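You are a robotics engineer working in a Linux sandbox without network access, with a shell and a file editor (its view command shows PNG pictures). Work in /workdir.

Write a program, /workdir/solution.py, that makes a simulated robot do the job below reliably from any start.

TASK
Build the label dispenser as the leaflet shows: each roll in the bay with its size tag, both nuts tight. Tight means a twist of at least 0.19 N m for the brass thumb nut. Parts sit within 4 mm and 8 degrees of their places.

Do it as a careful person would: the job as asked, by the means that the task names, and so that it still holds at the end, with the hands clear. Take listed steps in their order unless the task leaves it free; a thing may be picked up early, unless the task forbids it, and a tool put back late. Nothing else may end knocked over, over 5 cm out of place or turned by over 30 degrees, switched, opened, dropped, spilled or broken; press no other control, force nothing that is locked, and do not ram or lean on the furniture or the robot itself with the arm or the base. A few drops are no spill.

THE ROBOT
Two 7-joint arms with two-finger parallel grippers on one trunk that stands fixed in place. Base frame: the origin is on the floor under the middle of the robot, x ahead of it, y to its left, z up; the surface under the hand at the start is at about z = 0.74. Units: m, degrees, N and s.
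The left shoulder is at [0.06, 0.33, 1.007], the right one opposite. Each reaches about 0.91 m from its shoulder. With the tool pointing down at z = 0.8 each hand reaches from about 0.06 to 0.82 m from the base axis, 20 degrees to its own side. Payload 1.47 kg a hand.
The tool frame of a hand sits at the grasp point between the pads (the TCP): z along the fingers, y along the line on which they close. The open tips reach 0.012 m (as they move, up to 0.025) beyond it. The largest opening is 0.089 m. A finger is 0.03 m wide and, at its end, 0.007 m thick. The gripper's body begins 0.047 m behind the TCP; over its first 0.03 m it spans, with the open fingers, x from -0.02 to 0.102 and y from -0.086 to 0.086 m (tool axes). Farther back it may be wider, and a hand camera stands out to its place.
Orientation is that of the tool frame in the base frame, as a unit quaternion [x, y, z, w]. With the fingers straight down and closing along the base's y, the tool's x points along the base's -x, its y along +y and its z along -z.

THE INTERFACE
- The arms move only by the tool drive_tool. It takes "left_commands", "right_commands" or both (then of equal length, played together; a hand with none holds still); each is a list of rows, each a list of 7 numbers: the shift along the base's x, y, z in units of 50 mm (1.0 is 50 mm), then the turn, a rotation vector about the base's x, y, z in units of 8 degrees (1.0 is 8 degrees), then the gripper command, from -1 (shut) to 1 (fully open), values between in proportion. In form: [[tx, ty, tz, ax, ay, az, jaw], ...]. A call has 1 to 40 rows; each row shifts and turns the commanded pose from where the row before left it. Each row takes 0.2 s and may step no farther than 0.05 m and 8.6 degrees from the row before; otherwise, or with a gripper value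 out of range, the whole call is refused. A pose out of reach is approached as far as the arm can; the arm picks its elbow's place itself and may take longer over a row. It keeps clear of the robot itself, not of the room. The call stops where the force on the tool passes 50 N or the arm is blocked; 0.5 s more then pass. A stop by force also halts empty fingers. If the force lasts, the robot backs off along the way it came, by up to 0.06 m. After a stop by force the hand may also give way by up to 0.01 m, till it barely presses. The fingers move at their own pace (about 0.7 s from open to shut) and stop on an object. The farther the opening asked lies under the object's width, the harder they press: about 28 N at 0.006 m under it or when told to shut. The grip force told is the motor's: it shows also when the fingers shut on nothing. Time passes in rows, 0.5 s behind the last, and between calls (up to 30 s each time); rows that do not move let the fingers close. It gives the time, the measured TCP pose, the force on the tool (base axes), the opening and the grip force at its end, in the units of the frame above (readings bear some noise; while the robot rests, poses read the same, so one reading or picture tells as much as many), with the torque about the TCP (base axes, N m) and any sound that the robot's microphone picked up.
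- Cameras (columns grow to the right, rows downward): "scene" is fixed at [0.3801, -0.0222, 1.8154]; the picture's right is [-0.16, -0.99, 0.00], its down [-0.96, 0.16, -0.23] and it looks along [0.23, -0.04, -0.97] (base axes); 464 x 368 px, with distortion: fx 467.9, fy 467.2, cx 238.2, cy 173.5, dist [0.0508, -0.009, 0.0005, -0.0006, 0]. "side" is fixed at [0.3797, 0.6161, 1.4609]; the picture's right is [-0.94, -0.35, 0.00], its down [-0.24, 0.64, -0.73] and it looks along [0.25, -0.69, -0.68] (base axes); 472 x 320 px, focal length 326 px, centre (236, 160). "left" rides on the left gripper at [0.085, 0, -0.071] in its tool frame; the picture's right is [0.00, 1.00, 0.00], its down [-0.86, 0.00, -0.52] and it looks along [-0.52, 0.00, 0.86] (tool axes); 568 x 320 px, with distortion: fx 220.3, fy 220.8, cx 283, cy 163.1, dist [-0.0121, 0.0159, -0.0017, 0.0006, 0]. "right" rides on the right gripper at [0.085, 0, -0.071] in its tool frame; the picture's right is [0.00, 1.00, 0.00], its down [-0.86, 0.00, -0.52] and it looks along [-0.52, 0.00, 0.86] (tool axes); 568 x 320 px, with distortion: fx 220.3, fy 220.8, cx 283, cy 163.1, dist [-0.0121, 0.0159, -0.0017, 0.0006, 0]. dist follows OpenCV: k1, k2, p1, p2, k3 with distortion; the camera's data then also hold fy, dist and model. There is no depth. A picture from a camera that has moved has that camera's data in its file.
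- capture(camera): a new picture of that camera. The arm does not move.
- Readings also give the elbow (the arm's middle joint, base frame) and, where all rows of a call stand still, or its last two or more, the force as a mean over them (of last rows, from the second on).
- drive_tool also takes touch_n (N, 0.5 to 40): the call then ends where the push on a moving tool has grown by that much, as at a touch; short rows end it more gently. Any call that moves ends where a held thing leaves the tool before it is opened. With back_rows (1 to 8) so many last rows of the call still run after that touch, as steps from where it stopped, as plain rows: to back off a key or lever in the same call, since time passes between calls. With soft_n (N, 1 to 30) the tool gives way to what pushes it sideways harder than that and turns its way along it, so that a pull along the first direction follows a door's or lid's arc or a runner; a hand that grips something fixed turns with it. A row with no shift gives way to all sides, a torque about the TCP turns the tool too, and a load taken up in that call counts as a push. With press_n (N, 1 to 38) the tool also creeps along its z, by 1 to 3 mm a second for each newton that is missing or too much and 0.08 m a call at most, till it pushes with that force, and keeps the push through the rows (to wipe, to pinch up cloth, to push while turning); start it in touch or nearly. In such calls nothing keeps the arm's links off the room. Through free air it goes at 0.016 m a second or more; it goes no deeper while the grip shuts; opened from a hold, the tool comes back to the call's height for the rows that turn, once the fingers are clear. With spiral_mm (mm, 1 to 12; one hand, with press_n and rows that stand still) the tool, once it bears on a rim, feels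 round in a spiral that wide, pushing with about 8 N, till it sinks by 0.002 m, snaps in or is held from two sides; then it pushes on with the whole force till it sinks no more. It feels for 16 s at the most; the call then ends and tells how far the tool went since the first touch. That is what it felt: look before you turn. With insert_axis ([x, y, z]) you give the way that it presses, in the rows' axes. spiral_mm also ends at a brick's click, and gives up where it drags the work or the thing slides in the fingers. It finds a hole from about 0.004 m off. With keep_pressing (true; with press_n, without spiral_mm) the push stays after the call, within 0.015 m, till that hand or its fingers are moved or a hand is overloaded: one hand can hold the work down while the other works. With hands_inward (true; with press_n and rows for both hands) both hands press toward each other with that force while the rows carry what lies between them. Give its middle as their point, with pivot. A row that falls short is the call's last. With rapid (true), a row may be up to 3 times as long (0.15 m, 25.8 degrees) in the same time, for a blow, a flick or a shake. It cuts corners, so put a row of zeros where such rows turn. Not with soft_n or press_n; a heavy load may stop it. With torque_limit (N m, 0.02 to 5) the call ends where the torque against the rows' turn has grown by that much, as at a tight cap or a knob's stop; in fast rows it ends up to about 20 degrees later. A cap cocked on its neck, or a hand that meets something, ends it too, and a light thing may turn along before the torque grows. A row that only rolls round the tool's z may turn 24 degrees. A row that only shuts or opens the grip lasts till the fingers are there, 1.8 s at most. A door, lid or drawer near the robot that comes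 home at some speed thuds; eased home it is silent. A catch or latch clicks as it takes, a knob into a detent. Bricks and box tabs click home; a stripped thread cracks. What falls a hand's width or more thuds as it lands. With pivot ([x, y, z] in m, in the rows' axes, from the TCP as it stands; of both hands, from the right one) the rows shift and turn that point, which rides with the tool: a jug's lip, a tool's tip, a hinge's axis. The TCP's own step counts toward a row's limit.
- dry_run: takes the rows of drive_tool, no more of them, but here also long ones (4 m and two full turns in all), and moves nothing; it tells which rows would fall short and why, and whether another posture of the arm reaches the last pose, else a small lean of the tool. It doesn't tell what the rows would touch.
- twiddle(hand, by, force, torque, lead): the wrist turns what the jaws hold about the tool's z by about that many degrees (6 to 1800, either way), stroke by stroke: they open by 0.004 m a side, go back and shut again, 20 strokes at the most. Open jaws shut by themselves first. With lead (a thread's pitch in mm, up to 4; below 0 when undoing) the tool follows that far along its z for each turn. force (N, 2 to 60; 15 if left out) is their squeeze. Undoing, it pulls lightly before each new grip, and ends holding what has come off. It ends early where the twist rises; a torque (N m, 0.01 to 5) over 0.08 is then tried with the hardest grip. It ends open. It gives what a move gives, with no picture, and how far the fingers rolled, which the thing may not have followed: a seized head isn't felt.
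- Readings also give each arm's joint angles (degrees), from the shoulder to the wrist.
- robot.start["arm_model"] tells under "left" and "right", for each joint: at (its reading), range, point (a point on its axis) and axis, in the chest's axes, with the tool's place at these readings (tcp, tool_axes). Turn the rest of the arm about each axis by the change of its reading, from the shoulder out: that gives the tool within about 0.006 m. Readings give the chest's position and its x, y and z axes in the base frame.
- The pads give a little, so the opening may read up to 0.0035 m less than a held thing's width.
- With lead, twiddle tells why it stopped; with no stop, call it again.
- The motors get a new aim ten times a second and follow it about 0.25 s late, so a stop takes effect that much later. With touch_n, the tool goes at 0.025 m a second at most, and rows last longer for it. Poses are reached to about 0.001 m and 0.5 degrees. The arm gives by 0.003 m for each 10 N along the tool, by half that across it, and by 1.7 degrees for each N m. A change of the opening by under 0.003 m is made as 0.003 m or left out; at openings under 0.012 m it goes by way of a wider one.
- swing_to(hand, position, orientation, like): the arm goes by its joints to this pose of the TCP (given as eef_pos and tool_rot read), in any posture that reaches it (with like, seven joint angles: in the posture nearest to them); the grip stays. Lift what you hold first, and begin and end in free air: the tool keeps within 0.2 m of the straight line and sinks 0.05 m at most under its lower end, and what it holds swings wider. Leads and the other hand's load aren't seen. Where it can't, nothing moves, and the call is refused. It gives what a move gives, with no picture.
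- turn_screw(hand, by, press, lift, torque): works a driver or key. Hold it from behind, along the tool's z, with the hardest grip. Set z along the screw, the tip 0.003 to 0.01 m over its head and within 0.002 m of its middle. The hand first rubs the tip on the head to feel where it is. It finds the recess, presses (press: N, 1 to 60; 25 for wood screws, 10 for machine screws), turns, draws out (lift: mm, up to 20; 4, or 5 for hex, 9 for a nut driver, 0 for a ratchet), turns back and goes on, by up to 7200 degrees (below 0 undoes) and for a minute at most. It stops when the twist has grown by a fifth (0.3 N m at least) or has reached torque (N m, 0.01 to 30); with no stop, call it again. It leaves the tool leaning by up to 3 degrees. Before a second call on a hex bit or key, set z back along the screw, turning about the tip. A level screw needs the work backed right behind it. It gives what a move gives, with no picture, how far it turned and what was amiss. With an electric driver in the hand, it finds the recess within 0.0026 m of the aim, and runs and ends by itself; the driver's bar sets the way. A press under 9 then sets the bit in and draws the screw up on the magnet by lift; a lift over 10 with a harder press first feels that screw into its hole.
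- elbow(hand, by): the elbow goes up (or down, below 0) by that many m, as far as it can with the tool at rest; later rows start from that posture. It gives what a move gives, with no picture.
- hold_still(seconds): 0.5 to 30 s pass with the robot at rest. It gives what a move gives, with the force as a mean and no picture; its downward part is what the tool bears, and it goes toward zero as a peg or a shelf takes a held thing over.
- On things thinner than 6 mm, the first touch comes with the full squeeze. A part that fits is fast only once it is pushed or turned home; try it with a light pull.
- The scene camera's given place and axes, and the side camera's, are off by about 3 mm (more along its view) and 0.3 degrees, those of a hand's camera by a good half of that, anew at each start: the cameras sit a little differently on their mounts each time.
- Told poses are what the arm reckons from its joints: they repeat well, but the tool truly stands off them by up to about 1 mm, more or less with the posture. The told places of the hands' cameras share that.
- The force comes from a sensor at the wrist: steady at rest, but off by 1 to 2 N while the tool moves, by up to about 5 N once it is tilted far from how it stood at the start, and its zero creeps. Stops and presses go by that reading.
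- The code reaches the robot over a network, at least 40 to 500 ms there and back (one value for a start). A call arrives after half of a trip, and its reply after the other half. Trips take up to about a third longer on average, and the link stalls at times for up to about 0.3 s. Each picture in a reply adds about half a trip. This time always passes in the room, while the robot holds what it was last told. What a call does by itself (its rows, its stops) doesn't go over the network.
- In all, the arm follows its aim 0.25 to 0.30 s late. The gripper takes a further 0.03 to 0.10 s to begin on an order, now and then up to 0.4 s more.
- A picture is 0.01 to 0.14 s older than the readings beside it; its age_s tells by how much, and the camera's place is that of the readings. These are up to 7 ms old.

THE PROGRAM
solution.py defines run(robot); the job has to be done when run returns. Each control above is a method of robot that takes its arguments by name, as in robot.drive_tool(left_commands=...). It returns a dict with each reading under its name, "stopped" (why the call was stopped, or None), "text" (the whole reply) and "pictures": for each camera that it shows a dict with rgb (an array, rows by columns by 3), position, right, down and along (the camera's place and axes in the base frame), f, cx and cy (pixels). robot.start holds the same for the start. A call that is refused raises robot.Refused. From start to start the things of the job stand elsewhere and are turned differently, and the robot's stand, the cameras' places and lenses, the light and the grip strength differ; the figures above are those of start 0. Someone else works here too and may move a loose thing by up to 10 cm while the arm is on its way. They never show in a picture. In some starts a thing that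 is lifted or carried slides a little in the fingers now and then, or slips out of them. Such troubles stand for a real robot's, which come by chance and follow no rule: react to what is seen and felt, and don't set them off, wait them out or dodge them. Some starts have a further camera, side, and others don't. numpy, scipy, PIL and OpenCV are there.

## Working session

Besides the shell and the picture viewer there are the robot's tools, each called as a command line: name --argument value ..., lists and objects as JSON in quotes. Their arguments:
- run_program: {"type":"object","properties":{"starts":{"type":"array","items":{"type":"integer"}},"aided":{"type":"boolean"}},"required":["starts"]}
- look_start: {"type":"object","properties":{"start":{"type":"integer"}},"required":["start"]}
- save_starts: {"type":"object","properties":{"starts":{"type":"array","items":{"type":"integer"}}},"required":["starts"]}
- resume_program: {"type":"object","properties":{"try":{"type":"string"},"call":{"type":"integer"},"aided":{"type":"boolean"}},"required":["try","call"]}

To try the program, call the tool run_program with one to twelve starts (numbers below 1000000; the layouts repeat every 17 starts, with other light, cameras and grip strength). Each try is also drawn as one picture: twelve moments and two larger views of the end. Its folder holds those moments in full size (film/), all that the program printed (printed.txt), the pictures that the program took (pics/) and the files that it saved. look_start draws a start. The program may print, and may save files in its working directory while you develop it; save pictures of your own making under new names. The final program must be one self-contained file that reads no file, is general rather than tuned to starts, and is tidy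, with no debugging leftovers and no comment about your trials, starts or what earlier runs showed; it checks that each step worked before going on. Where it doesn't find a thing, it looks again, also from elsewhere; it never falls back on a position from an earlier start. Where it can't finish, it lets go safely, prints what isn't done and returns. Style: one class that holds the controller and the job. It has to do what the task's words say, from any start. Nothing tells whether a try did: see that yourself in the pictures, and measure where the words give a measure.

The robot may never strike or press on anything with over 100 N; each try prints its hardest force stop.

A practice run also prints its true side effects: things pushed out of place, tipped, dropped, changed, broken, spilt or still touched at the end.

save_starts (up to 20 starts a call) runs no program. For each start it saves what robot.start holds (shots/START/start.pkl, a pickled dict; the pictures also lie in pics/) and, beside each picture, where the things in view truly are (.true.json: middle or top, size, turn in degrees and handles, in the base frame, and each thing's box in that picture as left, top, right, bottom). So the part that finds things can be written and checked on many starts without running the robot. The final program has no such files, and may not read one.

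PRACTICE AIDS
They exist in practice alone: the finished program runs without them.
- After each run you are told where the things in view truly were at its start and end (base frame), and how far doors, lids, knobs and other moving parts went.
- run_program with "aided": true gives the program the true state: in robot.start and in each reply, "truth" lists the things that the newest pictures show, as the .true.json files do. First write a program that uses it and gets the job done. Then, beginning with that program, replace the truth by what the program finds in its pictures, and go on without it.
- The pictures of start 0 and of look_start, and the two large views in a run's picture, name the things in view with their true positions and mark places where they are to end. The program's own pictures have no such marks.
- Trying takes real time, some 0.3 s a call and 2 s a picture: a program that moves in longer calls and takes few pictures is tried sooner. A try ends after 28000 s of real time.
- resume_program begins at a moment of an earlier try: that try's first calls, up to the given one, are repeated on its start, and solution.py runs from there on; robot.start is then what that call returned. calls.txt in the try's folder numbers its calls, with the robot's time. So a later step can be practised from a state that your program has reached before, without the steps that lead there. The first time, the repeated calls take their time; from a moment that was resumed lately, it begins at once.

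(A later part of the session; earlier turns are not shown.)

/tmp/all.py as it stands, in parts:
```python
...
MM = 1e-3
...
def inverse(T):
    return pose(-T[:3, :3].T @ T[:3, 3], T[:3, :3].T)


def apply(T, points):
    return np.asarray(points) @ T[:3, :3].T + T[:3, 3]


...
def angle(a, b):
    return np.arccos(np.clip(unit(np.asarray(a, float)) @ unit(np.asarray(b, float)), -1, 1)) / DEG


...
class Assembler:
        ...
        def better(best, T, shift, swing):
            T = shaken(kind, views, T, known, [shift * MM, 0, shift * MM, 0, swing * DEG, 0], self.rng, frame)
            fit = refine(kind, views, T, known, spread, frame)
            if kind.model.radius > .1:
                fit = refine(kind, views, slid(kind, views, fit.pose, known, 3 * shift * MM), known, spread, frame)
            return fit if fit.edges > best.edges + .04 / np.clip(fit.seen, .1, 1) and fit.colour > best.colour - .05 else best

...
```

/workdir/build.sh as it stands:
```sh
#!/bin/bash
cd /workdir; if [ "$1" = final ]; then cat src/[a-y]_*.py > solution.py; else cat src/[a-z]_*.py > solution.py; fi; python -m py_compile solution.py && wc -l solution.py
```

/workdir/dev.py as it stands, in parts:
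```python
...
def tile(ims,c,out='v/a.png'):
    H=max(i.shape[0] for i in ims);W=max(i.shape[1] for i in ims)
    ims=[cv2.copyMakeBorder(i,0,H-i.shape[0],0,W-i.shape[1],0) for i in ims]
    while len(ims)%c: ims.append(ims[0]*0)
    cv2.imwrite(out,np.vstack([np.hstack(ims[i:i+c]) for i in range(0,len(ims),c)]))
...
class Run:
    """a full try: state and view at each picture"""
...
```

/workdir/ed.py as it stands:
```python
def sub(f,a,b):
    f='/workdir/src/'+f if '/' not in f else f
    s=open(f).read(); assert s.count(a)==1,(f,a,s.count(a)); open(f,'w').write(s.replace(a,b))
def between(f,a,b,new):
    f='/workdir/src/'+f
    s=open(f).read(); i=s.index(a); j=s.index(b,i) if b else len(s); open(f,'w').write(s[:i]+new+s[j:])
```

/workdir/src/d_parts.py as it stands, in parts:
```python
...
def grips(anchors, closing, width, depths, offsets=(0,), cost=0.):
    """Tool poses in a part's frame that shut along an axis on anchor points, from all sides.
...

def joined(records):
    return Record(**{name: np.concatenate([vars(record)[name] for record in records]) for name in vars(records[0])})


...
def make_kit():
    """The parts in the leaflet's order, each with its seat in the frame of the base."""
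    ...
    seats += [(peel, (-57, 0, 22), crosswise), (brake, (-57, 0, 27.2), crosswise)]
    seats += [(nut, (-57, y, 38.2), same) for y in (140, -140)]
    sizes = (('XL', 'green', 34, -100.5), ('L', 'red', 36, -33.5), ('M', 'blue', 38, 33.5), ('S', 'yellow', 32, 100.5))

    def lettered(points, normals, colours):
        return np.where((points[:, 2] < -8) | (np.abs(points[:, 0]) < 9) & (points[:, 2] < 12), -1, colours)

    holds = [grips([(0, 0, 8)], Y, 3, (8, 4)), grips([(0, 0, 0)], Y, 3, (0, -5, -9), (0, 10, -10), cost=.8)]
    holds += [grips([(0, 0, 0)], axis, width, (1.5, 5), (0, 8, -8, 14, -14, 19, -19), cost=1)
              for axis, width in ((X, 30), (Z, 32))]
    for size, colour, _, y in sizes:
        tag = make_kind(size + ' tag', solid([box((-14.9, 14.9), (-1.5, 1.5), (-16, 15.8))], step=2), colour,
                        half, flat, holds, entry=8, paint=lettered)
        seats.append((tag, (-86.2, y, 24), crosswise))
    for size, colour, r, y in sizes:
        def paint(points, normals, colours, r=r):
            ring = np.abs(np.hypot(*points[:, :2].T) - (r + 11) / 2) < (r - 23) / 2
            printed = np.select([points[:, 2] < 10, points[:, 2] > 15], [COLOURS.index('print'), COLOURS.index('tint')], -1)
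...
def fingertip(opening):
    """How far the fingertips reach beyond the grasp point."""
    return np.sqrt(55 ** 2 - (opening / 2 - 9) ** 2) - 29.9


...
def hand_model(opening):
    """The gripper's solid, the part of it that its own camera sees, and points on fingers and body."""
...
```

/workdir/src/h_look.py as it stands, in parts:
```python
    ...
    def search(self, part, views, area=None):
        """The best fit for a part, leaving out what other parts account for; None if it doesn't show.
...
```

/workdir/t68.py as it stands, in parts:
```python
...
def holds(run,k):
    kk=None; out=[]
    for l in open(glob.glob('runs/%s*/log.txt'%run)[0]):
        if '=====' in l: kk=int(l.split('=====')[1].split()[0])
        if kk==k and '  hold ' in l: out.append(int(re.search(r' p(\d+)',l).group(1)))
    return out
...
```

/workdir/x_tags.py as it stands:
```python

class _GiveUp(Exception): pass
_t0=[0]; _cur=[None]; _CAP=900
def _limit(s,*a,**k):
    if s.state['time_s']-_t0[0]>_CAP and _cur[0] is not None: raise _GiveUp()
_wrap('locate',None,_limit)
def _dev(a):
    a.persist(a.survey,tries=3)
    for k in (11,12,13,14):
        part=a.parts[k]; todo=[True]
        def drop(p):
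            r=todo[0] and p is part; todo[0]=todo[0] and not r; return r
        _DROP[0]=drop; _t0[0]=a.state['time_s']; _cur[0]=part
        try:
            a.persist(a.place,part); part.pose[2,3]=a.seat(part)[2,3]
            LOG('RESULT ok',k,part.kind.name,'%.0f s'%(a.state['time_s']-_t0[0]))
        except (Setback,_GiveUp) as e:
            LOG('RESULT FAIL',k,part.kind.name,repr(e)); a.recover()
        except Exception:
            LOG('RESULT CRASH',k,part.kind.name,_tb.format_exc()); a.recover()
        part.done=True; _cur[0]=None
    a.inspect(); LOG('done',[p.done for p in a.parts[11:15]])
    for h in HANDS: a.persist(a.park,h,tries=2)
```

```bash
cd /workdir && cat > t89.py <<'E'
import glob,re
rows=[]
for f in sorted(glob.glob('runs/0[23]*/log.txt')):
    L=open(f).read().split('\n'); cur=None; loc=None
    for l in L:
        m=re.search(r'locate (\w+) tag .* \[ *([-\d.]+) +([-\d.]+) +([-\d.]+) *\] axis \[ *([-\d.]+) +([-\d.]+) +([-\d.]+)',l)
        if m: loc=(float(m[4]),float(m[7]))
        m=re.search(r'plan (\w+) tag (\w+) [\d.]+ w(\d+) o(\d+) back(\d+) tilt (\d+)/(\d+) at (\[.*?\])',l)
        if m: cur=[f.split('/')[1],l.split()[0],int(m[3]),int(m[4]),int(m[6]),m[8],loc,'']; continue
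        if not cur: continue
        if 'drag' in l or ' plan ' in l: cur=None; continue
        if 'short' in l: cur[7]+=' s'+re.search(r'short ([\d.]+)',l)[1]
        if 'clasped' in l or 'SETBACK' in l:
            if cur[2]>=30: rows.append(cur+['OK '+' '.join(l.split('clasped')[1].split()[:3]) if 'clasped' in l else l.split('Setback:')[-1][:22]])
            cur=None
for r in sorted(rows,key=lambda r:(r[4]//7,r[0])): print(*r)
E
python t89.py
```

```text
024_start139 c1827 32 44 4 [-19.   3.   0.] (763.6, 10.0)   the fingers miss the 
024_start139 c1853 30 42 0 [  0.   3. -19.] (750.7, -1.7)   the fingers miss the 
024_start139 c1914 32 44 0 [8. 2. 0.] (749.6, 0.1)  s1.2 OK w31.9 off 0.5
024_start139 c2158 30 42 0 [  0.  -2. -19.] (749.1, 0.2)  s1.3 OK w30.0 off 0.5
024_start142 c1276 30 42 0 [  0.  -2. -19.] (749.0, 0.1)  s8.0  the fingers touch som
024_start142 c1300 32 44 0 [0. 2. 0.] (749.3, -0.0)  s7.6  the fingers touch som
024_start142 c1408 30 42 0 [  0.   2. -19.] (748.7, -0.0)  s8.2  the fingers touch som
024_start144 c991 30 42 0 [  0.  -2. -14.] (749.6, 0.1)  s1.6 OK w30.0 off 0.2
035_start4 c71 30 42 0 [  0. -14.  -1.] (764.2, 10.0)  OK w29.9 off -0.2
035_start9 c418 30 36 0 [  0.   2. -19.] (748.9, 0.8)  OK w30.0 off -0.9
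024_start139 c2034 32 44 10 [-11.   9.   0.] (750.2, 0.1)  OK w31.9 off 0.5
034_start213 c1743 30 42 11 [ 0. 18. -6.] (757.7, 9.0)   the fingers miss the 
024_start139 c1793 32 44 18 [-0. -2.  0.] (767.7, 9.9)  s2.3  the fingers miss the 
024_start139 c1886 30 42 15 [ 0. -3. 19.] (752.0, 1.8)  s1.7  the fingers miss the 
024_start139 c1942 30 42 15 [  0.  -3. -19.] (763.7, 10.0)  s4.0  the fingers touch som
024_start142 c1326 30 42 15 [ 0. -3. 19.] (748.8, 0.1)   the fingers miss the 
024_start142 c1356 32 44 15 [19. -3.  0.] (748.9, -0.0)  s6.8  the fingers touch som
024_start142 c1382 32 44 14 [19.  3.  0.] (749.5, 0.1)  s3.3  the fingers touch som
024_start144 c773 30 42 15 [  0.   3. -19.] (749.5, -0.0)  OK w30.0 off 1.3
024_start144 c963 30 42 14 [ 0. -3. 19.] (749.9, -0.1)   the fingers miss the 
024_start146 c1563 30 42 18 [  0.   2. -19.] (772.4, 10.0)  OK w29.9 off -0.1
024_start146 c1750 30 42 17 [  0.   2. -19.] (746.8, -2.9)  s2.0 OK w29.9 off -0.2
034_start213 c960 30 42 14 [  0.  -3. -19.] (749.7, -0.1)  OK w29.9 off 1.4
034_start213 c986 30 42 15 [  0.  -3. -19.] (742.0, -0.0)   the fingers miss the 
034_start213 c1021 30 42 14 [  0.   3. -19.] (741.7, 0.1)  s2.3 OK w29.5 off -0.3
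034_start213 c1074 30 42 15 [  0. -19.  -1.] (767.8, 7.7)   the fingers miss the 
034_start213 c1272 30 42 15 [  0. -18.  -6.] (747.7, 8.6)   the fingers miss the 
035_start12 c73 32 44 14 [-19.   3.   0.] (749.4, -0.3)  OK w32.0 off 1.2
035_start12 c107 30 42 15 [  0.  -3. -19.] (749.3, -0.0)  s1.3 OK w30.0 off 0.8
035_start4 c331 32 44 18 [-0. -2.  0.] (754.4, 0.0)  s1.2 OK w31.9 off 0.6
035_start9 c202 30 42 15 [  0.   3. -19.] (741.9, -0.2)  OK w30.0 off 1.0
024_start142 c1244 32 44 32 [-17.  -8.   0.] (752.5, 2.0)   the fingers miss the 
024_start144 c897 32 44 29 [ -8. -11.   0.] (762.7, -0.1)  s8.6  the fingers touch som
024_start144 c919 32 44 29 [ 8. 11.  0.] (763.1, -0.1)  s8.5  the fingers touch som
035_start2 c82 30 42 29 [  0.  -8. -17.] (750.6, 0.1)   the fingers miss the 
035_start2 c113 30 42 29 [  0.  -8. -17.] (750.2, 0.1)   the fingers miss the 
035_start2 c390 32 44 28 [ 14. -12.   0.] (755.3, -0.6)   the fingers miss the 
035_start2 c444 30 42 29 [ 0. -8. 17.] (750.3, -0.0)   the fingers miss the 
035_start2 c535 30 42 29 [ 0.  8. 17.] (750.2, -0.0)   the fingers miss the 
035_start9 c177 32 38 34 [-8. 11.  0.] (768.8, -3.7)  s1.8 OK w32.0 off -1.6
035_start9 c278 32 44 30 [-17.   8.   0.] (750.2, -0.1)  s1.3  the fingers miss the 
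024_start146 c1716 32 38 46 [14. 12.  0.] (746.6, -3.1)  s1.8  the fingers miss the 
035_start2 c501 32 38 45 [14. 12.  0.] (750.2, 0.1)   the fingers miss the 
035_start2 c720 32 44 45 [-14.  12.   0.] (750.1, -0.0)   the fingers miss the 
035_start9 c345 32 44 45 [ 14. -12.   0.] (749.2, 0.7)   the fingers miss the 
035_start9 c527 32 38 45 [17. 10.  0.] (750.4, 0.1)  OK w32.0 off 2.0
024_start139 c1972 30 42 59 [ 0. 11. -8.] (749.1, 0.2)  s6.3  the fingers touch som
035_start2 c168 30 42 60 [  0. -16.  11.] (750.2, 0.1)   the fingers miss the 
035_start2 c200 30 42 60 [  0. -16.  11.] (750.5, 0.2)   the fingers miss the 
035_start2 c253 32 44 59 [-11.  16.   0.] (750.3, -0.1)   the fingers miss the 
035_start2 c285 32 44 59 [-11.  16.   0.] (750.2, -0.0)   the fingers miss the 
035_start2 c615 32 44 59 [-11.  16.   0.] (749.9, -0.0)   the fingers miss the 
035_start2 c685 32 44 60 [11. 16.  0.] (750.0, 0.0)   the fingers miss the 
035_start9 c247 32 44 60 [-11.  16.   0.] (758.5, -1.0)  s1.1  the fingers miss the 
035_start9 c389 32 44 60 [-11.  16.   0.] (749.5, 0.7)  s10.0  the fingers touch som
```

```bash
cd /workdir && export OMP_NUM_THREADS=1 OPENBLAS_NUM_THREADS=1; python - <<'E'
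from ed import *
sub('d_parts.py','''def joined(records):''','''def biting(holds, length):
    """Of some grips on the edges of a thin plate, those whose pads cover enough of an edge; the more, the better."""
    edge = np.outer(np.repeat(np.arange(-15, 15.1, .5), 6), length) + np.outer(np.tile(np.arange(-1.25, 1.3, .5), 61), Y)
    x, _, z = np.array([apply(inverse(T), edge * MM) / MM for T in holds.poses]).T
    beside, behind = 14.6 - np.abs(x), fingertip(holds.widths) - .3 - z
    covered = ((beside > 0) & (behind > 0) & (beside + behind > 1.8)).mean(0)
    keep = covered > .07
    return Record(poses=holds.poses[keep], widths=holds.widths[keep],
                  costs=(holds.costs + 5 * np.maximum(1 - covered / .25, 0))[keep])


def joined(records):''')
sub('d_parts.py','''    holds += [grips([(0, 0, 0)], axis, width, (1.5, 5), (0, 8, -8, 14, -14, 19, -19), cost=1)
              for axis, width in ((X, 30), (Z, 32))]''','''    holds += [biting(grips([(0, 0, 0)], axis, width, (1.5, 5), (0, 8, -8, 14, -14, 19, -19), cost=1), length)
              for axis, length, width in ((X, Z, 30), (Z, X, 32))]''')
E
cat > t90.py <<'E'
from dev import *
k=make_kit()[11].kind; g=k.grips[1]
for T,c,w in zip(g.poses,g.costs,g.widths):
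    if w==30 and T[1,2]>.3 and T[2,2]>=-1e-6 and T[0,1]>0:
        P=apply(T,hand_model(30).fingers)
        print('tilt %.0f'%angle(T[:3,2],Y),((T[:3,3]+T[:3,2]*fingertip(30)*MM)*1000).round(1),'cost %.2f'%c,'below ground %.1f'%(P[:,1].max()*1000-1.5))
print(len(g.poses))
E
python t90.py; grep -B6 -A3 "passed its limit" runs/03[45]*/log.txt | cut -c1-200
```

```text
tilt 0 [0.  1.5 0. ] cost 1.00 below ground 0.0
tilt 15 [0.  1.4 0.4] cost 1.00 below ground 3.6
tilt 30 [0.  1.3 0.8] cost 1.00 below ground 6.8
tilt 45 [0.  1.1 1.1] cost 1.00 below ground 9.5
tilt 60 [0.  0.8 1.3] cost 1.00 below ground 12.1
tilt 0 [ 0.   1.5 -8. ] cost 1.48 below ground 0.0
tilt 15 [ 0.   3.5 -7.3] cost 1.48 below ground 5.6
tilt 30 [ 0.   5.3 -6.2] cost 1.48 below ground 10.8
tilt 45 [ 0.   6.7 -4.6] cost 1.48 below ground 15.1
tilt 60 [ 0.   7.7 -2.7] cost 1.48 below ground 19.0
tilt 0 [0.  1.5 8. ] cost 1.48 below ground 0.0
tilt 15 [ 0.  -0.6  8.1] cost 1.48 below ground 1.5
tilt 30 [ 0.  -2.7  7.7] cost 1.48 below ground 2.8
tilt 45 [ 0.  -4.6  6.7] cost 1.48 below ground 3.8
tilt 60 [ 0.  -6.2  5.3] cost 1.48 below ground 5.2
tilt 0 [  0.    1.5 -14. ] cost 1.84 below ground 0.0
tilt 15 [  0.    5.1 -13.1] cost 1.84 below ground 7.2
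tilt 30 [  0.    8.3 -11.4] cost 1.84 below ground 13.8
tilt 45 [ 0.  11.  -8.8] cost 1.84 below ground 19.4
tilt 60 [ 0.  12.9 -5.7] cost 1.84 below ground 24.2
tilt 0 [ 0.   1.5 14. ] cost 1.84 below ground 0.0
tilt 15 [ 0.  -2.2 13.9] cost 3.78 below ground -0.1
tilt 30 [ 0.  -5.7 12.9] cost 5.15 below ground -0.2
tilt 0 [  0.    1.5 -19. ] cost 2.14 below ground 0.0
tilt 15 [  0.    6.4 -18. ] cost 2.14 below ground 8.5
tilt 30 [  0.   10.8 -15.7] cost 2.14 below ground 16.3
tilt 45 [  0.   14.5 -12.4] cost 2.14 below ground 22.9
tilt 60 [ 0.  17.2 -8.2] cost 2.93 below ground 28.6
tilt 0 [ 0.   1.5 19. ] cost 2.14 below ground 0.0
tilt 0 [0. 5. 0.] cost 1.50 below ground 3.5
tilt 15 [0.  4.8 1.3] cost 1.50 below ground 7.0
tilt 30 [0.  4.3 2.5] cost 1.50 below ground 9.8
tilt 45 [0.  3.5 3.5] cost 1.50 below ground 11.9
tilt 60 [0.  2.5 4.3] cost 1.50 below ground 13.9
tilt 0 [ 0.  5. -8.] cost 1.98 below ground 3.5
tilt 15 [ 0.   6.9 -6.4] cost 1.98 below ground 9.0
tilt 30 [ 0.   8.3 -4.4] cost 1.98 below ground 13.8
tilt 45 [ 0.   9.2 -2.1] cost 1.98 below ground 17.6
tilt 60 [0.  9.4 0.3] cost 1.98 below ground 20.8
tilt 0 [0. 5. 8.] cost 1.98 below ground 3.5
tilt 15 [0.  2.8 9. ] cost 1.98 below ground 4.9
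tilt 30 [0.  0.3 9.4] cost 1.98 below ground 5.8
tilt 45 [ 0.  -2.1  9.2] cost 1.98 below ground 6.3
tilt 60 [ 0.  -4.4  8.3] cost 1.98 below ground 6.9
tilt 0 [  0.   5. -14.] cost 2.34 below ground 3.5
tilt 15 [  0.    8.5 -12.2] cost 2.34 below ground 10.6
tilt 30 [ 0.  11.3 -9.6] cost 2.34 below ground 16.8
tilt 45 [ 0.  13.4 -6.4] cost 2.34 below ground 21.8
tilt 60 [ 0.  14.6 -2.7] cost 2.34 below ground 26.0
tilt 0 [ 0.  5. 14.] cost 2.34 below ground 3.5
tilt 15 [ 0.   1.2 14.8] cost 2.34 below ground 3.3
tilt 30 [ 0.  -2.7 14.6] cost 2.34 below ground 2.8
tilt 45 [ 0.  -6.4 13.4] cost 2.42 below ground 2.0
tilt 60 [ 0.  -9.6 11.3] cost 3.02 below ground 1.7
tilt 0 [  0.   5. -19.] cost 2.64 below ground 3.5
tilt 15 [  0.    9.7 -17.1] cost 2.64 below ground 11.9
tilt 30 [  0.   13.8 -14. ] cost 2.64 below ground 19.3
tilt 45 [ 0.  17.  -9.9] cost 2.64 below ground 25.4
tilt 60 [ 0.  19.  -5.2] cost 3.43 below ground 30.3
tilt 0 [ 0.  5. 19.] cost 2.64 below ground 3.5
tilt 15 [ 0.  -0.1 19.6] cost 2.64 below ground 2.0
tilt 30 [ 0.  -5.2 19. ] cost 5.07 below ground 0.3
1648
runs/034_start213/log.txt-c1622 p259 t3307 cpu 240   search M tag 2 e0.84 c0.45 s0.4 [558.6 -72.2 752. ] [ 3.1 -2.6  9.2]
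runs/034_start213/log.txt-c1627 p261 t3316 cpu 241   locate M tag e0.64 c0.76 s0.6 [562.  -69.9 747.3] axis [1.6 3.5 9.2] moved 8.7
runs/034_start213/log.txt-c1627 p261 t3316 cpu 242   search M tag 2 None None None
runs/034_start213/log.txt-c1627 p261 t3316 cpu 245   plan NONE
runs/034_start213/log.txt-c1627 p261 t3316 cpu 245   drag right [563.6 -63.7 784.5] [-15.   0.   0.] [-16.   0.   0.]
runs/034_start213/log.txt-c1632 p261 t3330 cpu 245    short 2.8 F [-1.1  0.4  1. ]
runs/034_start213/log.txt:c1633 p261 t3330 cpu 245      stop drive_tool right stopped in row 19 (right hand): the force on the tool passed its limit z32.8 F [0.  0.9 2.3] T [-0.05, -0.17, 0.03] w0.0
runs/034_start213/log.txt-c1639 p263 t3342 cpu 245   locate M tag e0.30 c0.29 s0.6 [546.2 -68.8 747.7] axis [0.5 2.7 9.6] moved 4.2
runs/034_start213/log.txt-c1639 p263 t3342 cpu 247   search M tag 2 e0.86 c0.52 s0.6 [559.8 -65.2 744.8] [-0.2 -5.   8.7]
runs/034_start213/log.txt-c1649 p266 t3359 cpu 251   search M tag 5 e0.73 c0.48 s1.2 [560.  -65.3 744.8] [-0.1 -5.6  8.3]
runs/034_start213/log.txt-c1654 p268 t3371 cpu 252   locate M tag e0.84 c0.62 s0.6 [561.  -66.5 744.5] axis [ 5.1 -0.1  8.6] moved 2.9
runs/034_start213/log.txt-c1654 p268 t3371 cpu 253   search M tag 2 e0.69 c0.71 s0.6 [559.3 -66.9 744.5] [ 1.4 -2.5  9.6]
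runs/034_start213/log.txt-c1659 p270 t3379 cpu 254   locate M tag e0.91 c0.58 s0.6 [560.7 -66.7 744.6] axis [ 5.3 -0.1  8.5] moved 1.0
runs/034_start213/log.txt-c1659 p270 t3379 cpu 257   plan NONE
runs/034_start213/log.txt-c1659 p270 t3379 cpu 257   drag right [569.  -68.3 782.4] [-15.   0.   0.] [-16.   0.   0.]
runs/034_start213/log.txt-c1666 p270 t3395 cpu 257    short 5.0 F [-1.2  0.6  1. ]
runs/034_start213/log.txt:c1667 p270 t3395 cpu 257      stop drive_tool right stopped in row 21 (right hand): the force on the tool passed its limit z33.0 F [-2.7  0.   3.3] T [-0.03, -0.13, 0.05] w0.
runs/034_start213/log.txt-c1674 p272 t3410 cpu 257   locate M tag e0.55 c0.10 s0.5 [544.8 -60.3 743.9] axis [ 5.6 -0.3  8.2] moved 7.7
runs/034_start213/log.txt-c1674 p272 t3410 cpu 259   search M tag 2 e0.83 c0.81 s0.5 [563.6 -66.6 739.8] [-0.  -0.2 10. ]
runs/034_start213/log.txt-c1682 p274 t3422 cpu 260   locate M tag e0.96 c0.61 s0.5 [561.8 -67.4 740.2] axis [ 1.4 -0.1  9.9] moved 5.0
--
runs/035_start2/log.txt-c141  p36  t 369 cpu 138   base [0. 0. 0.] mm [0. 0. 0.] deg e0.66 c0.94 s1.7
runs/035_start2/log.txt-c141  p36  t 369 cpu 138 ===== 11 XL tag
runs/035_start2/log.txt-c146  p38  t 380 cpu 139   locate XL tag e0.89 c0.97 s1.3 [639.   56.5 750.2] axis [-0.9 10.   0.2] moved 0.1
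runs/035_start2/log.txt-c146  p38  t 380 cpu 162   plan XL tag left 10.2 w30 o42 back0 tilt 29/30 at [  0.  -8. -17.] ASIDE [498. 152. 750.]
runs/035_start2/log.txt-c146  p38  t 380 cpu 164   drag left [637.6  56.3 776. ] [30.   0.1  0. ] [0. 0. 0.]
runs/035_start2/log.txt-c152  p38  t 423 cpu 165    short 5.1 F [0.  0.1 0.4]
runs/035_start2/log.txt:c153  p38  t 423 cpu 165      stop drive_tool left stopped in row 3 (left hand): the force on the tool passed its limit a z35.6 F [-0.2  0.3  0.2] T [-0.05, -0.03, 0.0] w0.0
runs/035_start2/log.txt-c162  p40  t 445 cpu 165   locate XL tag e0.31 c0.04 s1.5 [669.   59.2 751.8] axis [-0.8 10.   0.2] moved 3.9
runs/035_start2/log.txt-c162  p40  t 445 cpu 167   search XL tag 2 e0.84 c0.98 s1.5 [639.4  56.  751.1] [ 0.4 10.   0.1]
runs/035_start2/log.txt-c168  p42  t 461 cpu 167   locate XL tag e0.86 c0.96 s1.2 [639.3  56.4 750.2] axis [-0.9 10.   0.1] moved 2.0
--
runs/035_start9/log.txt-c272  p65  t 562 cpu 207 ===== 11 XL tag
runs/035_start9/log.txt-c278  p67  t 574 cpu 208   locate XL tag e0.93 c0.97 s1.5 [707.9 -18.8 750.2] axis [ 3.6  9.3 -0.1] moved 1.1
runs/035_start9/log.txt-c278  p67  t 574 cpu 212   plan XL tag right 7.7 w32 o44 back0 tilt 30/14 at [-17.   8.   0.] PASS w30 at [ 0. -7. -4.] [500.   0. 890.]
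runs/035_start9/log.txt-c281  p67  t 583 cpu 212   weight 1.1
runs/035_start9/log.txt-c282  p68  t 583 cpu 213   sight e0.89 c0.93 s0.7 [ 0.   0.2 -0.1] mm [-0.  0. -0.] deg
runs/035_start9/log.txt-c287  p68  t 592 cpu 213    short 1.3 F [ 0.1 -0.7 -0.3]
runs/035_start9/log.txt:c288  p68  t 592 cpu 213      stop drive_tool right stopped in row 1 (right hand): the force on the tool passed its limit  z42.4 F [ 0.2 -0.7  0.6] T [0.02, 0.01, 0.03] w0.0
runs/035_start9/log.txt-c289  p68  t 595 cpu 213   SETBACK <run_path>.Setback: the fingers miss the XL tag | e0.89 c0.93 s0.7
runs/035_start9/log.txt-c302  p72  t 610 cpu 215   base [0. 0. 0.] mm [0. 0. 0.] deg e0.70 c0.93 s2.2
runs/035_start9/log.txt-c302  p72  t 610 cpu 215 ===== 11 XL tag
```

```bash
cd /workdir && ./build.sh && cat x_tags.py >> solution.py && python -m py_compile solution.py
```

```text
2382 solution.py
```

run_program --starts '[2,9,5,14]'

```text
start 2: the program ran to its end; ended at 1451 s after 642 calls; force stops 0; side effects: none; picture: runs/036_start2/film.png
truly, at the start (base frame, m): dispenser base middle [0.65, -0.05, 0.762], turned -90.0 degrees; notched cheek middle [0.535, -0.25, 0.775], turned -90.0 degrees; notched cheek middle [0.535, -0.295, 0.775], turned -90.0 degrees; roll divider middle [0.685, -0.25, 0.775], turned -90.0 degrees; roll divider middle [0.685, -0.295, 0.775], turned -90.0 degrees; roll divider middle [0.685, -0.34, 0.775], turned -90.0 degrees; bed roller middle [0.61, -0.395, 0.764], turned 0.0 degrees; bed roller middle [0.61, -0.445, 0.764], turned 0.0 degrees; small size roll middle [0.62, 0.3, 0.78], turned -90.0 degrees; small size tag middle [0.535, 0.213, 0.764], turned -90.0 degrees; medium size roll middle [0.725, 0.19, 0.786],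 turned -90.0 degrees; medium size tag middle [0.535, 0.341, 0.764], turned -90.0 degrees; large size roll middle [0.62, 0.19, 0.784], turned -90.0 degrees; large size tag middle [0.535, 0.149, 0.764], turned -90.0 degrees; extra large size roll middle [0.725, 0.3, 0.782], turned -90.0 degrees; extra large size tag middle [0.535, 0.277, 0.764], turned -90.0 degrees
truly, at the end (base frame, m): dispenser base middle [0.65, -0.05, 0.762], turned -90.0 degrees; notched cheek middle [0.535, -0.25, 0.775], turned -90.0 degrees; notched cheek middle [0.535, -0.295, 0.775], turned -90.0 degrees; roll divider middle [0.685, -0.25, 0.775], turned -90.0 degrees; roll divider middle [0.685, -0.295, 0.775], turned -90.0 degrees; roll divider middle [0.685, -0.34, 0.775], turned -90.0 degrees; bed roller middle [0.61, -0.395, 0.764], turned 0.0 degrees; bed roller middle [0.61, -0.445, 0.764], turned 0.0 degrees; small size roll middle [0.622, 0.301, 0.78], turned -89.0 degrees; small size tag middle [0.564, 0.05, 0.764], turned -90.0 degrees; medium size roll middle [0.729, 0.192, 0.786], turned -89.0 degrees; medium size tag middle [0.564, -0.016, 0.764], turned -89.0 degrees; large size roll middle [0.624, 0.191, 0.784], turned -89.0 degrees; large size tag middle [0.564, -0.083, 0.764], turned 91.0 degrees; extra large size roll middle [0.727, 0.302, 0.782], turned -89.0 degrees; extra large size tag middle [0.564, -0.151, 0.764], turned -90.0 degrees
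Setback: injected drop.
Setback: injected drop.
Setback: there is no free way for the left hand.
Setback: injected drop.
Setback: injected drop.

start 9: the program ran to its end; ended at 1153 s after 663 calls; force stops 1, the hardest at 50 N; side effects: none; picture: runs/036_start9/film.png
truly, at the start (base frame, m): dispenser base middle [0.65, -0.1, 0.762], turned -90.0 degrees; notched cheek middle [0.535, -0.3, 0.775], turned -90.0 degrees; notched cheek middle [0.535, -0.345, 0.775], turned -90.0 degrees; roll divider middle [0.685, -0.3, 0.775], turned -90.0 degrees; roll divider middle [0.685, -0.345, 0.775], turned -90.0 degrees; roll divider middle [0.685, -0.39, 0.775], turned -90.0 degrees; bed roller middle [0.61, -0.445, 0.764], turned 0.0 degrees; bed roller middle [0.61, -0.495, 0.764], turned 0.0 degrees; small size roll middle [0.62, 0.25, 0.78], turned -90.0 degrees; small size tag middle [0.535, 0.163, 0.764], turned -90.0 degrees; medium size roll middle [0.725, 0.14, 0.786], turned -90.0 degrees; medium size tag middle [0.535, 0.291, 0.764], turned -90.0 degrees; large size roll middle [0.62, 0.14, 0.784], turned -90.0 degrees; large size tag middle [0.535, 0.099, 0.764], turned -90.0 degrees; extra large size roll middle [0.725, 0.25, 0.782], turned -90.0 degrees; extra large size tag middle [0.535, 0.227, 0.764], turned -90.0 degrees
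truly, at the end (base frame, m): dispenser base middle [0.65, -0.1, 0.762], turned -90.0 degrees; notched cheek middle [0.535, -0.3, 0.775], turned -90.0 degrees; notched cheek middle [0.535, -0.345, 0.775], turned -90.0 degrees; roll divider middle [0.685, -0.3, 0.775], turned -90.0 degrees; roll divider middle [0.685, -0.345, 0.775], turned -90.0 degrees; roll divider middle [0.685, -0.39, 0.775], turned -90.0 degrees; bed roller middle [0.61, -0.445, 0.764], turned 0.0 degrees; bed roller middle [0.61, -0.495, 0.764], turned 0.0 degrees; small size roll middle [0.62, 0.25, 0.78], turned -90.0 degrees; small size tag middle [0.564, 0.001, 0.764], turned -90.0 degrees; medium size roll middle [0.725, 0.14, 0.786], turned -90.0 degrees; medium size tag middle [0.564, -0.067, 0.764], turned -90.0 degrees; large size roll middle [0.718, 0.376, 0.776], turned 0.0 degrees; large size tag middle [0.564, -0.133, 0.764], turned 90.0 degrees; extra large size roll middle [0.725, 0.25, 0.782], turned -90.0 degrees; extra large size tag middle [0.564, -0.201, 0.764], turned -90.0 degrees
Setback: injected drop.
Setback: injected drop.
Setback: stopped (right hand): the held thing left the tool; the commanded pose is now the measured one.
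Setback: the fingers miss the L tag.
Setback: injected drop.
Setback: injected drop.

start 5: the program ran to its end; ended at 900 s after 510 calls; force stops 0; side effects: none; picture: runs/036_start5/film.png
truly, at the start (base frame, m): dispenser base middle [0.5, 0.0, 0.762], turned -90.0 degrees; notched cheek middle [0.385, -0.2, 0.775], turned -90.0 degrees; notched cheek middle [0.385, -0.245, 0.775], turned -90.0 degrees; roll divider middle [0.535, -0.2, 0.775], turned -90.0 degrees; roll divider middle [0.535, -0.245, 0.775], turned -90.0 degrees; roll divider middle [0.535, -0.29, 0.775], turned -90.0 degrees; bed roller middle [0.46, -0.345, 0.764], turned 0.0 degrees; bed roller middle [0.46, -0.395, 0.764], turned 0.0 degrees; small size roll middle [0.47, 0.35, 0.78], turned -90.0 degrees; small size tag middle [0.385, 0.263, 0.764], turned -90.0 degrees; medium size roll middle [0.575, 0.24, 0.786], turned -90.0 degrees; medium size tag middle [0.385, 0.391, 0.764], turned -90.0 degrees; large size roll middle [0.47, 0.24, 0.784], turned -90.0 degrees; large size tag middle [0.385, 0.199, 0.764], turned -90.0 degrees; extra large size roll middle [0.575, 0.35, 0.782], turned -90.0 degrees; extra large size tag middle [0.385, 0.327, 0.764], turned -90.0 degrees
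truly, at the end (base frame, m): dispenser base middle [0.5, 0.0, 0.762], turned -90.0 degrees; notched cheek middle [0.385, -0.2, 0.775], turned -90.0 degrees; notched cheek middle [0.385, -0.245, 0.775], turned -90.0 degrees; roll divider middle [0.535, -0.2, 0.775], turned -90.0 degrees; roll divider middle [0.535, -0.245, 0.775], turned -90.0 degrees; roll divider middle [0.535, -0.29, 0.775], turned -90.0 degrees; bed roller middle [0.46, -0.345, 0.764], turned 0.0 degrees; bed roller middle [0.46, -0.395, 0.764], turned 0.0 degrees; small size roll middle [0.47, 0.35, 0.78], turned -90.0 degrees; small size tag middle [0.414, 0.1, 0.764], turned -90.0 degrees; medium size roll middle [0.575, 0.24, 0.786], turned -90.0 degrees; medium size tag middle [0.414, 0.034, 0.764], turned -90.0 degrees; large size roll middle [0.47, 0.24, 0.784], turned -90.0 degrees; large size tag middle [0.414, -0.033, 0.764], turned 90.0 degrees; extra large size roll middle [0.575, 0.35, 0.782], turned -90.0 degrees; extra large size tag middle [0.414, -0.101, 0.764], turned 89.0 degrees
Setback: injected drop.
Setback: the fingers miss the XL tag.
Setback: injected drop.
Setback: injected drop.
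Setback: injected drop.

start 14: the program ran to its end; ended at 1576 s after 736 calls; force stops 0; side effects: none; picture: runs/036_start14/film.png
truly, at the start (base frame, m): dispenser base middle [0.55, 0.0, 0.762], turned -90.0 degrees; notched cheek middle [0.435, -0.2, 0.775], turned -90.0 degrees; notched cheek middle [0.435, -0.245, 0.775], turned -90.0 degrees; roll divider middle [0.585, -0.2, 0.775], turned -90.0 degrees; roll divider middle [0.585, -0.245, 0.775], turned -90.0 degrees; roll divider middle [0.585, -0.29, 0.775], turned -90.0 degrees; bed roller middle [0.51, -0.345, 0.764], turned 0.0 degrees; bed roller middle [0.51, -0.395, 0.764], turned 0.0 degrees; small size roll middle [0.52, 0.35, 0.78], turned -90.0 degrees; small size tag middle [0.435, 0.263, 0.764], turned -90.0 degrees; medium size roll middle [0.578, 0.211, 0.787], turned -64.0 degrees; medium size tag middle [0.435, 0.391, 0.764], turned -90.0 degrees; large size roll middle [0.357, 0.216, 0.784], turned -5.0 degrees; large size tag middle [0.435, 0.199, 0.764], turned -90.0 degrees; extra large size roll middle [0.625, 0.35, 0.782], turned -90.0 degrees; extra large size tag middle [0.435, 0.327, 0.764], turned -90.0 degrees
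truly, at the end (base frame, m): dispenser base middle [0.55, 0.0, 0.762], turned -90.0 degrees; notched cheek middle [0.435, -0.2, 0.775], turned -90.0 degrees; notched cheek middle [0.435, -0.245, 0.775], turned -90.0 degrees; roll divider middle [0.585, -0.2, 0.775], turned -90.0 degrees; roll divider middle [0.585, -0.245, 0.775], turned -90.0 degrees; roll divider middle [0.585, -0.29, 0.775], turned -90.0 degrees; bed roller middle [0.51, -0.345, 0.764], turned 0.0 degrees; bed roller middle [0.51, -0.395, 0.764], turned 0.0 degrees; small size roll middle [0.522, 0.365, 0.78], turned -92.0 degrees; small size tag middle [0.464, 0.101, 0.764], turned -90.0 degrees; medium size roll middle [0.539, 0.182, 0.786], turned -64.0 degrees; medium size tag middle [0.464, 0.033, 0.764], turned 90.0 degrees; large size roll middle [0.377, 0.418, 0.784], turned -8.0 degrees; large size tag middle [0.464, -0.033, 0.764], turned 90.0 degrees; extra large size roll middle [0.627, 0.362, 0.782], turned -92.0 degrees; extra large size tag middle [0.464, -0.1, 0.764], turned -90.0 degrees
Setback: injected drop.
Setback: injected drop.
Setback: injected drop.
Setback: the fingers miss the M tag.
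Setback: the fingers miss the M tag.
Setback: stopped in row 3 (left hand): the held thing left the tool; the commanded pose is now the measured one.
Setback: stopped in row 3 (left hand): the held thing left the tool; the commanded pose is now the measured one.
Setback: stopped in row 3 (left hand): the held thing left the tool; the commanded pose is now the measured one.
Setback: injected drop.
```

```bash
cd /workdir && grep -h RESULT runs/036*/log.txt | cut -c1-150 | tr '\n' ';'; echo; awk '/INJECTED DROP M/,/RESULT ok 13/' runs/036_start14/log.txt | grep -vE "weight|base |search" | cut -c1-200 | head -70; grep -B8 -A3 "passed its limit" runs/036_start9/log.txt | cut -c1-200
```

```text
c118  p31  t 256 cpu  97 RESULT ok 11 XL tag 180 s;c209  p49  t 420 cpu 111 RESULT ok 12 L tag 164 s;c620  p139 t1351 cpu 303 RESULT ok 13 M tag 932 s;c705  p157 t1508 cpu 318 RESULT ok 14 S tag 156 s;c140  p40  t 323 cpu  99 RESULT ok 11 XL tag 185 s;c384  p86  t 930 cpu 231 RESULT ok 12 L tag 606 s;c528  p117 t1210 cpu 260 RESULT ok 13 M tag 280 s;c609  p133 t1376 cpu 272 RESULT ok 14 S tag 166 s;c211  p65  t 375 cpu 132 RESULT ok 11 XL tag 266 s;c357  p96  t 646 cpu 184 RESULT ok 12 L tag 272 s;c417  p108 t 748 cpu 192 RESULT ok 13 M tag 101 s;c480  p120 t 851 cpu 200 RESULT ok 14 S tag 103 s;c147  p38  t 285 cpu 108 RESULT ok 11 XL tag 212 s;c462  p111 t 840 cpu 224 RESULT ok 12 L tag 555 s;c533  p123 t 947 cpu 232 RESULT ok 13 M tag 107 s;c637  p144 t1110 cpu 248 RESULT ok 14 S tag 162 s;
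c229  p52  t 460 cpu 113   INJECTED DROP M tag f0.84 [464.   32.4 857.4]
c229  p52  t 460 cpu 113   SETBACK <run_path>.Setback: injected drop | e0.90 c0.91 s0.6
c230  p52  t 461 cpu 113 ===== 13 M tag
c236  p54  t 471 cpu 113   locate M tag e0.47 c0.61 s0.9 [458.8  37.2 763.3] axis [-0.7  1.6  9.9] moved 11.1
c252  p59  t 507 cpu 119   locate M tag e0.56 c0.91 s1.1 [497.7  92.7 750.6] axis [-0.6 -9.9 -0.9] moved 4.1
c252  p59  t 507 cpu 136   plan M tag left 4.6 w32 o44 back0 tilt 28/0 at [19. -2.  0.] ASIDE [474. 204. 750.]
c257  p60  t 534 cpu 137   sight e0.61 c0.86 s0.6 [ 0.1  0.1 -3.4] mm [-4.9 -1.  -1.2] deg
c264  p60  t 551 cpu 137   SETBACK <run_path>.Setback: the fingers miss the M tag | e0.61 c0.86 s0.6
c281  p64  t 582 cpu 139 ===== 13 M tag
c285  p66  t 591 cpu 139   locate M tag e0.73 c0.98 s1.5 [497.4  92.5 751.5] axis [10. -0.  0.] moved 16.0
c285  p66  t 591 cpu 157   plan M tag left 10.1 w30 o42 back0 tilt 0/0 at [ 0. -2.  0.] ASIDE [470. 200. 750.]
c285  p66  t 591 cpu 160   drag left [497.5  90.7 776.5] [ 4.   6.9 -0. ] [ 0.  0. -0.]
c290  p66  t 624 cpu 160    short 4.8 F [-0.2  0.5 -0.4]
c298  p68  t 641 cpu 161   locate M tag e0.89 c0.98 s1.5 [501.9  97.3 750.5] axis [10.  -0.2 -0. ] moved 2.0
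c304  p70  t 651 cpu 161   locate M tag e0.81 c0.98 s1.5 [502.6  97.3 751. ] axis [10.  -0.1  0.1] moved 1.6
c304  p70  t 651 cpu 177   plan M tag left 9.2 w32 o44 back0 tilt 45/0 at [13.  6.  0.] PASS w30 at [ 0.  8. -2.] [420.   0. 890.]
c304  p70  t 651 cpu 180   drag left [502.5  98.8 776.9] [ 8. -0. -0.] [ 0. -0. -0.]
c309  p70  t 682 cpu 180    short 4.3 F [-0.3  0.7 -0.4]
c317  p72  t 699 cpu 180   locate M tag e0.88 c0.98 s1.5 [510.5  96.1 750.6] axis [10.  -0.2 -0.1] moved 1.9
c323  p74  t 710 cpu 183   locate M tag e0.89 c0.98 s1.4 [510.6  96.  750.6] axis [10.  -0.1 -0. ] moved 0.4
c323  p74  t 710 cpu 200   plan M tag left 9.2 w32 o44 back0 tilt 44/0 at [13.  6.  0.] PASS w30 at [ 0.  8. -2.] [420.   0. 890.]
c323  p74  t 710 cpu 202   drag left [510.6  97.5 776.4] [-8.  0.  0.] [-0.  0.  0.]
c328  p74  t 742 cpu 202    short 5.0 F [-0.5  0.2  0.2]
c336  p76  t 759 cpu 203   locate M tag e0.89 c0.98 s1.5 [503.5  95.7 750.8] axis [10.  -0.1 -0.1] moved 1.2
c342  p78  t 768 cpu 203   locate M tag e0.87 c0.98 s1.5 [503.6  95.6 750.5] axis [10.  -0.1  0. ] moved 0.8
c342  p78  t 768 cpu 221   plan M tag left 10.1 w30 o42 back0 tilt 0/0 at [ 0. -2.  0.] ASIDE [470. 200. 750.]
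c346  p79  t 794 cpu 221   sight e0.85 c0.94 s0.8 [ 0.   0.1 -0.1] mm [ 0.   0.  -0.1] deg
c352  p79  t 809 cpu 221    short 1.3 F [-1.  -0.2  1.7]
c354  p79  t 812 cpu 221   clasped w30.0 off 0.6 {'yielding': np.False_} [ 0.4 -0.5  1. ] mm [ 0.1 -0.   0.1] deg [-0.3, 0.3, 1.2] [-0.05, 0.0, 0.0]
c358  p79  t 827 cpu 221    short 13.7 F [ 0.   0.  -0.5]
c366  p81  t 841 cpu 222   locate M tag e0.89 c0.94 s1.4 [470.9 198.7 750.4] axis [10.  -0.1  0.2] moved 1.4
c366  p81  t 841 cpu 228   plan M tag left 4.5 w32 o44 back0 tilt 0/0 at [-0. -2.  0.] PASS w30 at [ 0. -0. -2.] [420.   0. 890.]
c370  p82  t 853 cpu 228   sight e0.92 c0.91 s0.7 [-0.1  0.  -0. ] mm [ 0.  -0.  -0.1] deg
c376  p82  t 869 cpu 228    short 2.3 F [-0.5  0.6 -0.2]
c379  p82  t 873 cpu 228   SETBACK <run_path>.Setback: the fingers miss the M tag | e0.92 c0.91 s0.7
c394  p86  t 897 cpu 230 ===== 13 M tag
c399  p88  t 907 cpu 230   locate M tag e0.47 c0.38 s1.5 [469.9 198.7 750.2] axis [10.  -0.  -0.5] moved 2.6
c399  p88  t 907 cpu 236   plan M tag left 4.5 w30 o42 back0 tilt 0/0 at [  0.   2. -19.] PASS w3 at [0. 0. 0.] [420.   0. 890.]
c403  p89  t 919 cpu 237   sight e0.91 c0.96 s0.6 [ 0.2 -0.1  0. ] mm [ 0.   0.  -0.2] deg
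c409  p89  t 932 cpu 237   clasped w30.0 off -1.7 {'yielding': np.False_} [ 0.5 -0.7  0. ] mm [0. 0. 0.] deg [-0.1, -0.2, -0.7] [-0.2, -0.02, -0.15]
c411  p89  t 934 cpu 237      stop drive_tool left stopped in row 3 (left hand): the held thing left the tool; the comman z119.9 F [-0.5  0.3 -0.4] T [-0.06, -0.05, -0.01] w0.0
c411  p89  t 935 cpu 237   SETBACK <run_path>.Setback: stopped in row 3 (left hand): the held thing left the tool; the commanded pose is now the measured one | e0.91 c0.96 s0.6
c427  p93  t 960 cpu 239 ===== 13 M tag
c432  p95  t 968 cpu 239   locate M tag e0.57 c0.50 s1.5 [458.1 200.3 765.8] axis [10.   0.  -0.4] moved 3.0
c436  p97  t 975 cpu 242   locate L roll e0.14 c0.03 s1.2 [355.  213.  788.5] axis [-9.5  3.2 -0. ] moved 138.7
c440  p99  t 982 cpu 244   locate L roll e0.83 c0.95 s1.5 [366.2 332.3 784.8] axis [10.  -0.9  0.2] moved 2.2
c440  p99  t 982 cpu 253   plan M tag left 5.6 w30 o42 back0 tilt 0/0 at [  0.  -2. -14.] PASS w3 at [-0.  0.  5.] [420.   0. 890.]
c444  p100 t 998 cpu 253   sight e0.90 c0.96 s0.6 [0.  0.1 0. ] mm [ 0.  0. -0.] deg
c448  p100 t1009 cpu 253    short 1.2 F [-0.5  0.1 -0.2]
c450  p100 t1012 cpu 253   clasped w30.0 off 0.4 {'yielding': np.False_} [0.2 1.2 0.6] mm [ 0.1 -0.1 -0.1] deg [1.3, 2.7, -0.8] [-0.27, -0.06, -0.22]
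c452  p100 t1015 cpu 253      stop drive_tool left stopped in row 3 (left hand): the held thing left the tool; the comman z130.0 F [-0.3  0.5 -0.6] T [-0.09, -0.03, 0.01] w0.0
c452  p100 t1016 cpu 253   SETBACK <run_path>.Setback: stopped in row 3 (left hand): the held thing left the tool; the commanded pose is now the measured one | e0.90 c0.96 s0.6
c467  p104 t1039 cpu 255 ===== 13 M tag
c472  p106 t1047 cpu 256   locate M tag e0.60 c0.47 s1.5 [458.3 204.6 767.2] axis [ 9.9 -0.8 -0.6] moved 9.6
c478  p108 t1057 cpu 258   locate M roll e0.27 c0.24 s1.1 [579.9 209.1 786.8] axis [ 4.5 -8.9 -0.5] moved 4.1
c484  p110 t1068 cpu 261   locate M roll e0.71 c0.92 s1.2 [544.5 184.2 786. ] axis [ 4.9 -8.7 -0. ] moved 2.2
c484  p110 t1068 cpu 268   plan M tag left 4.7 w30 o42 back0 tilt 0/0 at [  0.   2. -19.] PASS w3 at [0. 0. 0.] [340.   0. 890.]
c489  p111 t1083 cpu 268   sight e0.90 c0.88 s0.6 [ 0.  -0.   0.1] mm [-0. -0.  0.] deg
c494  p111 t1097 cpu 268    short 1.7 F [-0.4  0.3 -0.4]
c496  p111 t1099 cpu 268   clasped w30.5 off 0.1 {'yielding': np.False_} [-0.1 -0.6  0.1] mm [-0.1  0.   0.2] deg [-0.9, -1.6, -0.3] [0.03, -0.12, 0.18]
c498  p111 t1102 cpu 268      stop drive_tool left stopped in row 3 (left hand): the held thing left the tool; the comman z131.2 F [-0.7  0.4 -0.5] T [-0.08, -0.08, 0.0] w0.0
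c498  p111 t1103 cpu 268   SETBACK <run_path>.Setback: stopped in row 3 (left hand): the held thing left the tool; the commanded pose is now the measured one | e0.90 c0.88 s0.6
c511  p115 t1126 cpu 270 ===== 13 M tag
c515  p117 t1132 cpu 271   locate M tag e0.59 c0.63 s1.5 [458.7 200.5 767.7] axis [ 9.9 -1.  -0.3] moved 7.9
c519  p119 t1140 cpu 274   locate L roll e0.19 c0.01 s1.6 [363.7 336.  787. ] axis [ 9.9 -1.7 -0.1] moved 8.8
c523  p121 t1148 cpu 276   locate L roll e0.78 c0.95 s1.2 [378.6 418.5 784.2] axis [ 9.9 -1.5 -0.2] moved 2.1
c523  p121 t1148 cpu 293   plan M tag right 4.2 w30 o42 back0 tilt 0/0 at [ 0. -2.  0.] ASIDE [374. 228. 750.]
c528  p122 t1173 cpu 293   sight e0.86 c0.88 s0.6 [-0.1 -0.4 -0.2] mm [-0.   0.   0.1] deg
c532  p122 t1184 cpu 293    short 2.0 F [ 0.3 -0.5  1.7]
c534  p122 t1187 cpu 293   clasped w30.0 off -0.1 {'yielding': np.False_} [0.  0.1 0.2] mm [0. 0. 0.] deg [0.4, -0.3, 1.0] [0.07, 0.07, -0.01]
c247  p67  t 467 cpu 161   drag right [ 536.2 -114.4  767.6] [ 0. 15. -0.] [ 0. 16. -0.]
c254  p67  t 486 cpu 161    short 6.0 F [-0.2  0.  -0.2]
c263  p69  t 502 cpu 162   locate L tag e0.88 c0.98 s1.5 [ 537.1 -101.6  741.8] axis [ -0.1 -10.    0.3] moved 3.7
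c263  p69  t 502 cpu 163   search L tag 2 e0.88 c0.98 s1.5 [ 537.1 -101.4  741.8] [  0.2 -10.   -0.3]
c267  p71  t 508 cpu 164   locate L tag e0.92 c0.98 s1.2 [ 537.  -101.5  741.7] axis [ -0.1 -10.    0.3] moved 0.5
c267  p71  t 508 cpu 166   plan NONE
c267  p71  t 508 cpu 166   drag right [ 538.4 -101.3  767.6] [ 0. 15. -0.] [ 0. 16. -0.]
c274  p71  t 521 cpu 166    short 5.7 F [ 0.  -0.1  0.1]
c275  p71  t 521 cpu 166      stop drive_tool right stopped in row 10 (right hand): the force on the tool passed its limit z27.6 F [-0.8  0.1  1. ] T [0.0, -0.03, 0.02] w0.0
c281  p73  t 532 cpu 167   locate L tag e0.67 c0.97 s1.5 [539.5 -94.6 740.9] axis [  0. -10.   1.] moved 10.1
c281  p73  t 532 cpu 168   search L tag 2 e0.90 c0.98 s1.5 [539.6 -96.5 742.3] [ 0.1 10.   0.3]
c285  p75  t 538 cpu 169   locate L tag e0.95 c0.98 s1.2 [539.3 -96.5 741.9] axis [  0.  -10.    0.3] moved 0.7
```

```bash
cd /workdir && export OMP_NUM_THREADS=1 OPENBLAS_NUM_THREADS=1; cat > t91.py <<'E'
from dev import *
R=Run(sys.argv[1]); ims=[]
for i in eval(sys.argv[2]):
    d=R.shots[i]; im=np.ascontiguousarray(cv2.imdecode(d['rgb'],1)[::-1,::-1,::-1]); cv2.putText(im,str(i),(5,20),0,.6,(0,255,0),2); ims.append(im)
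tile(ims,3)
E
python t91.py 036_start14 "(79,80,81,86,87,88,93,94,99,104,105,110,115,116,121)"
```

```text
(no output)
```

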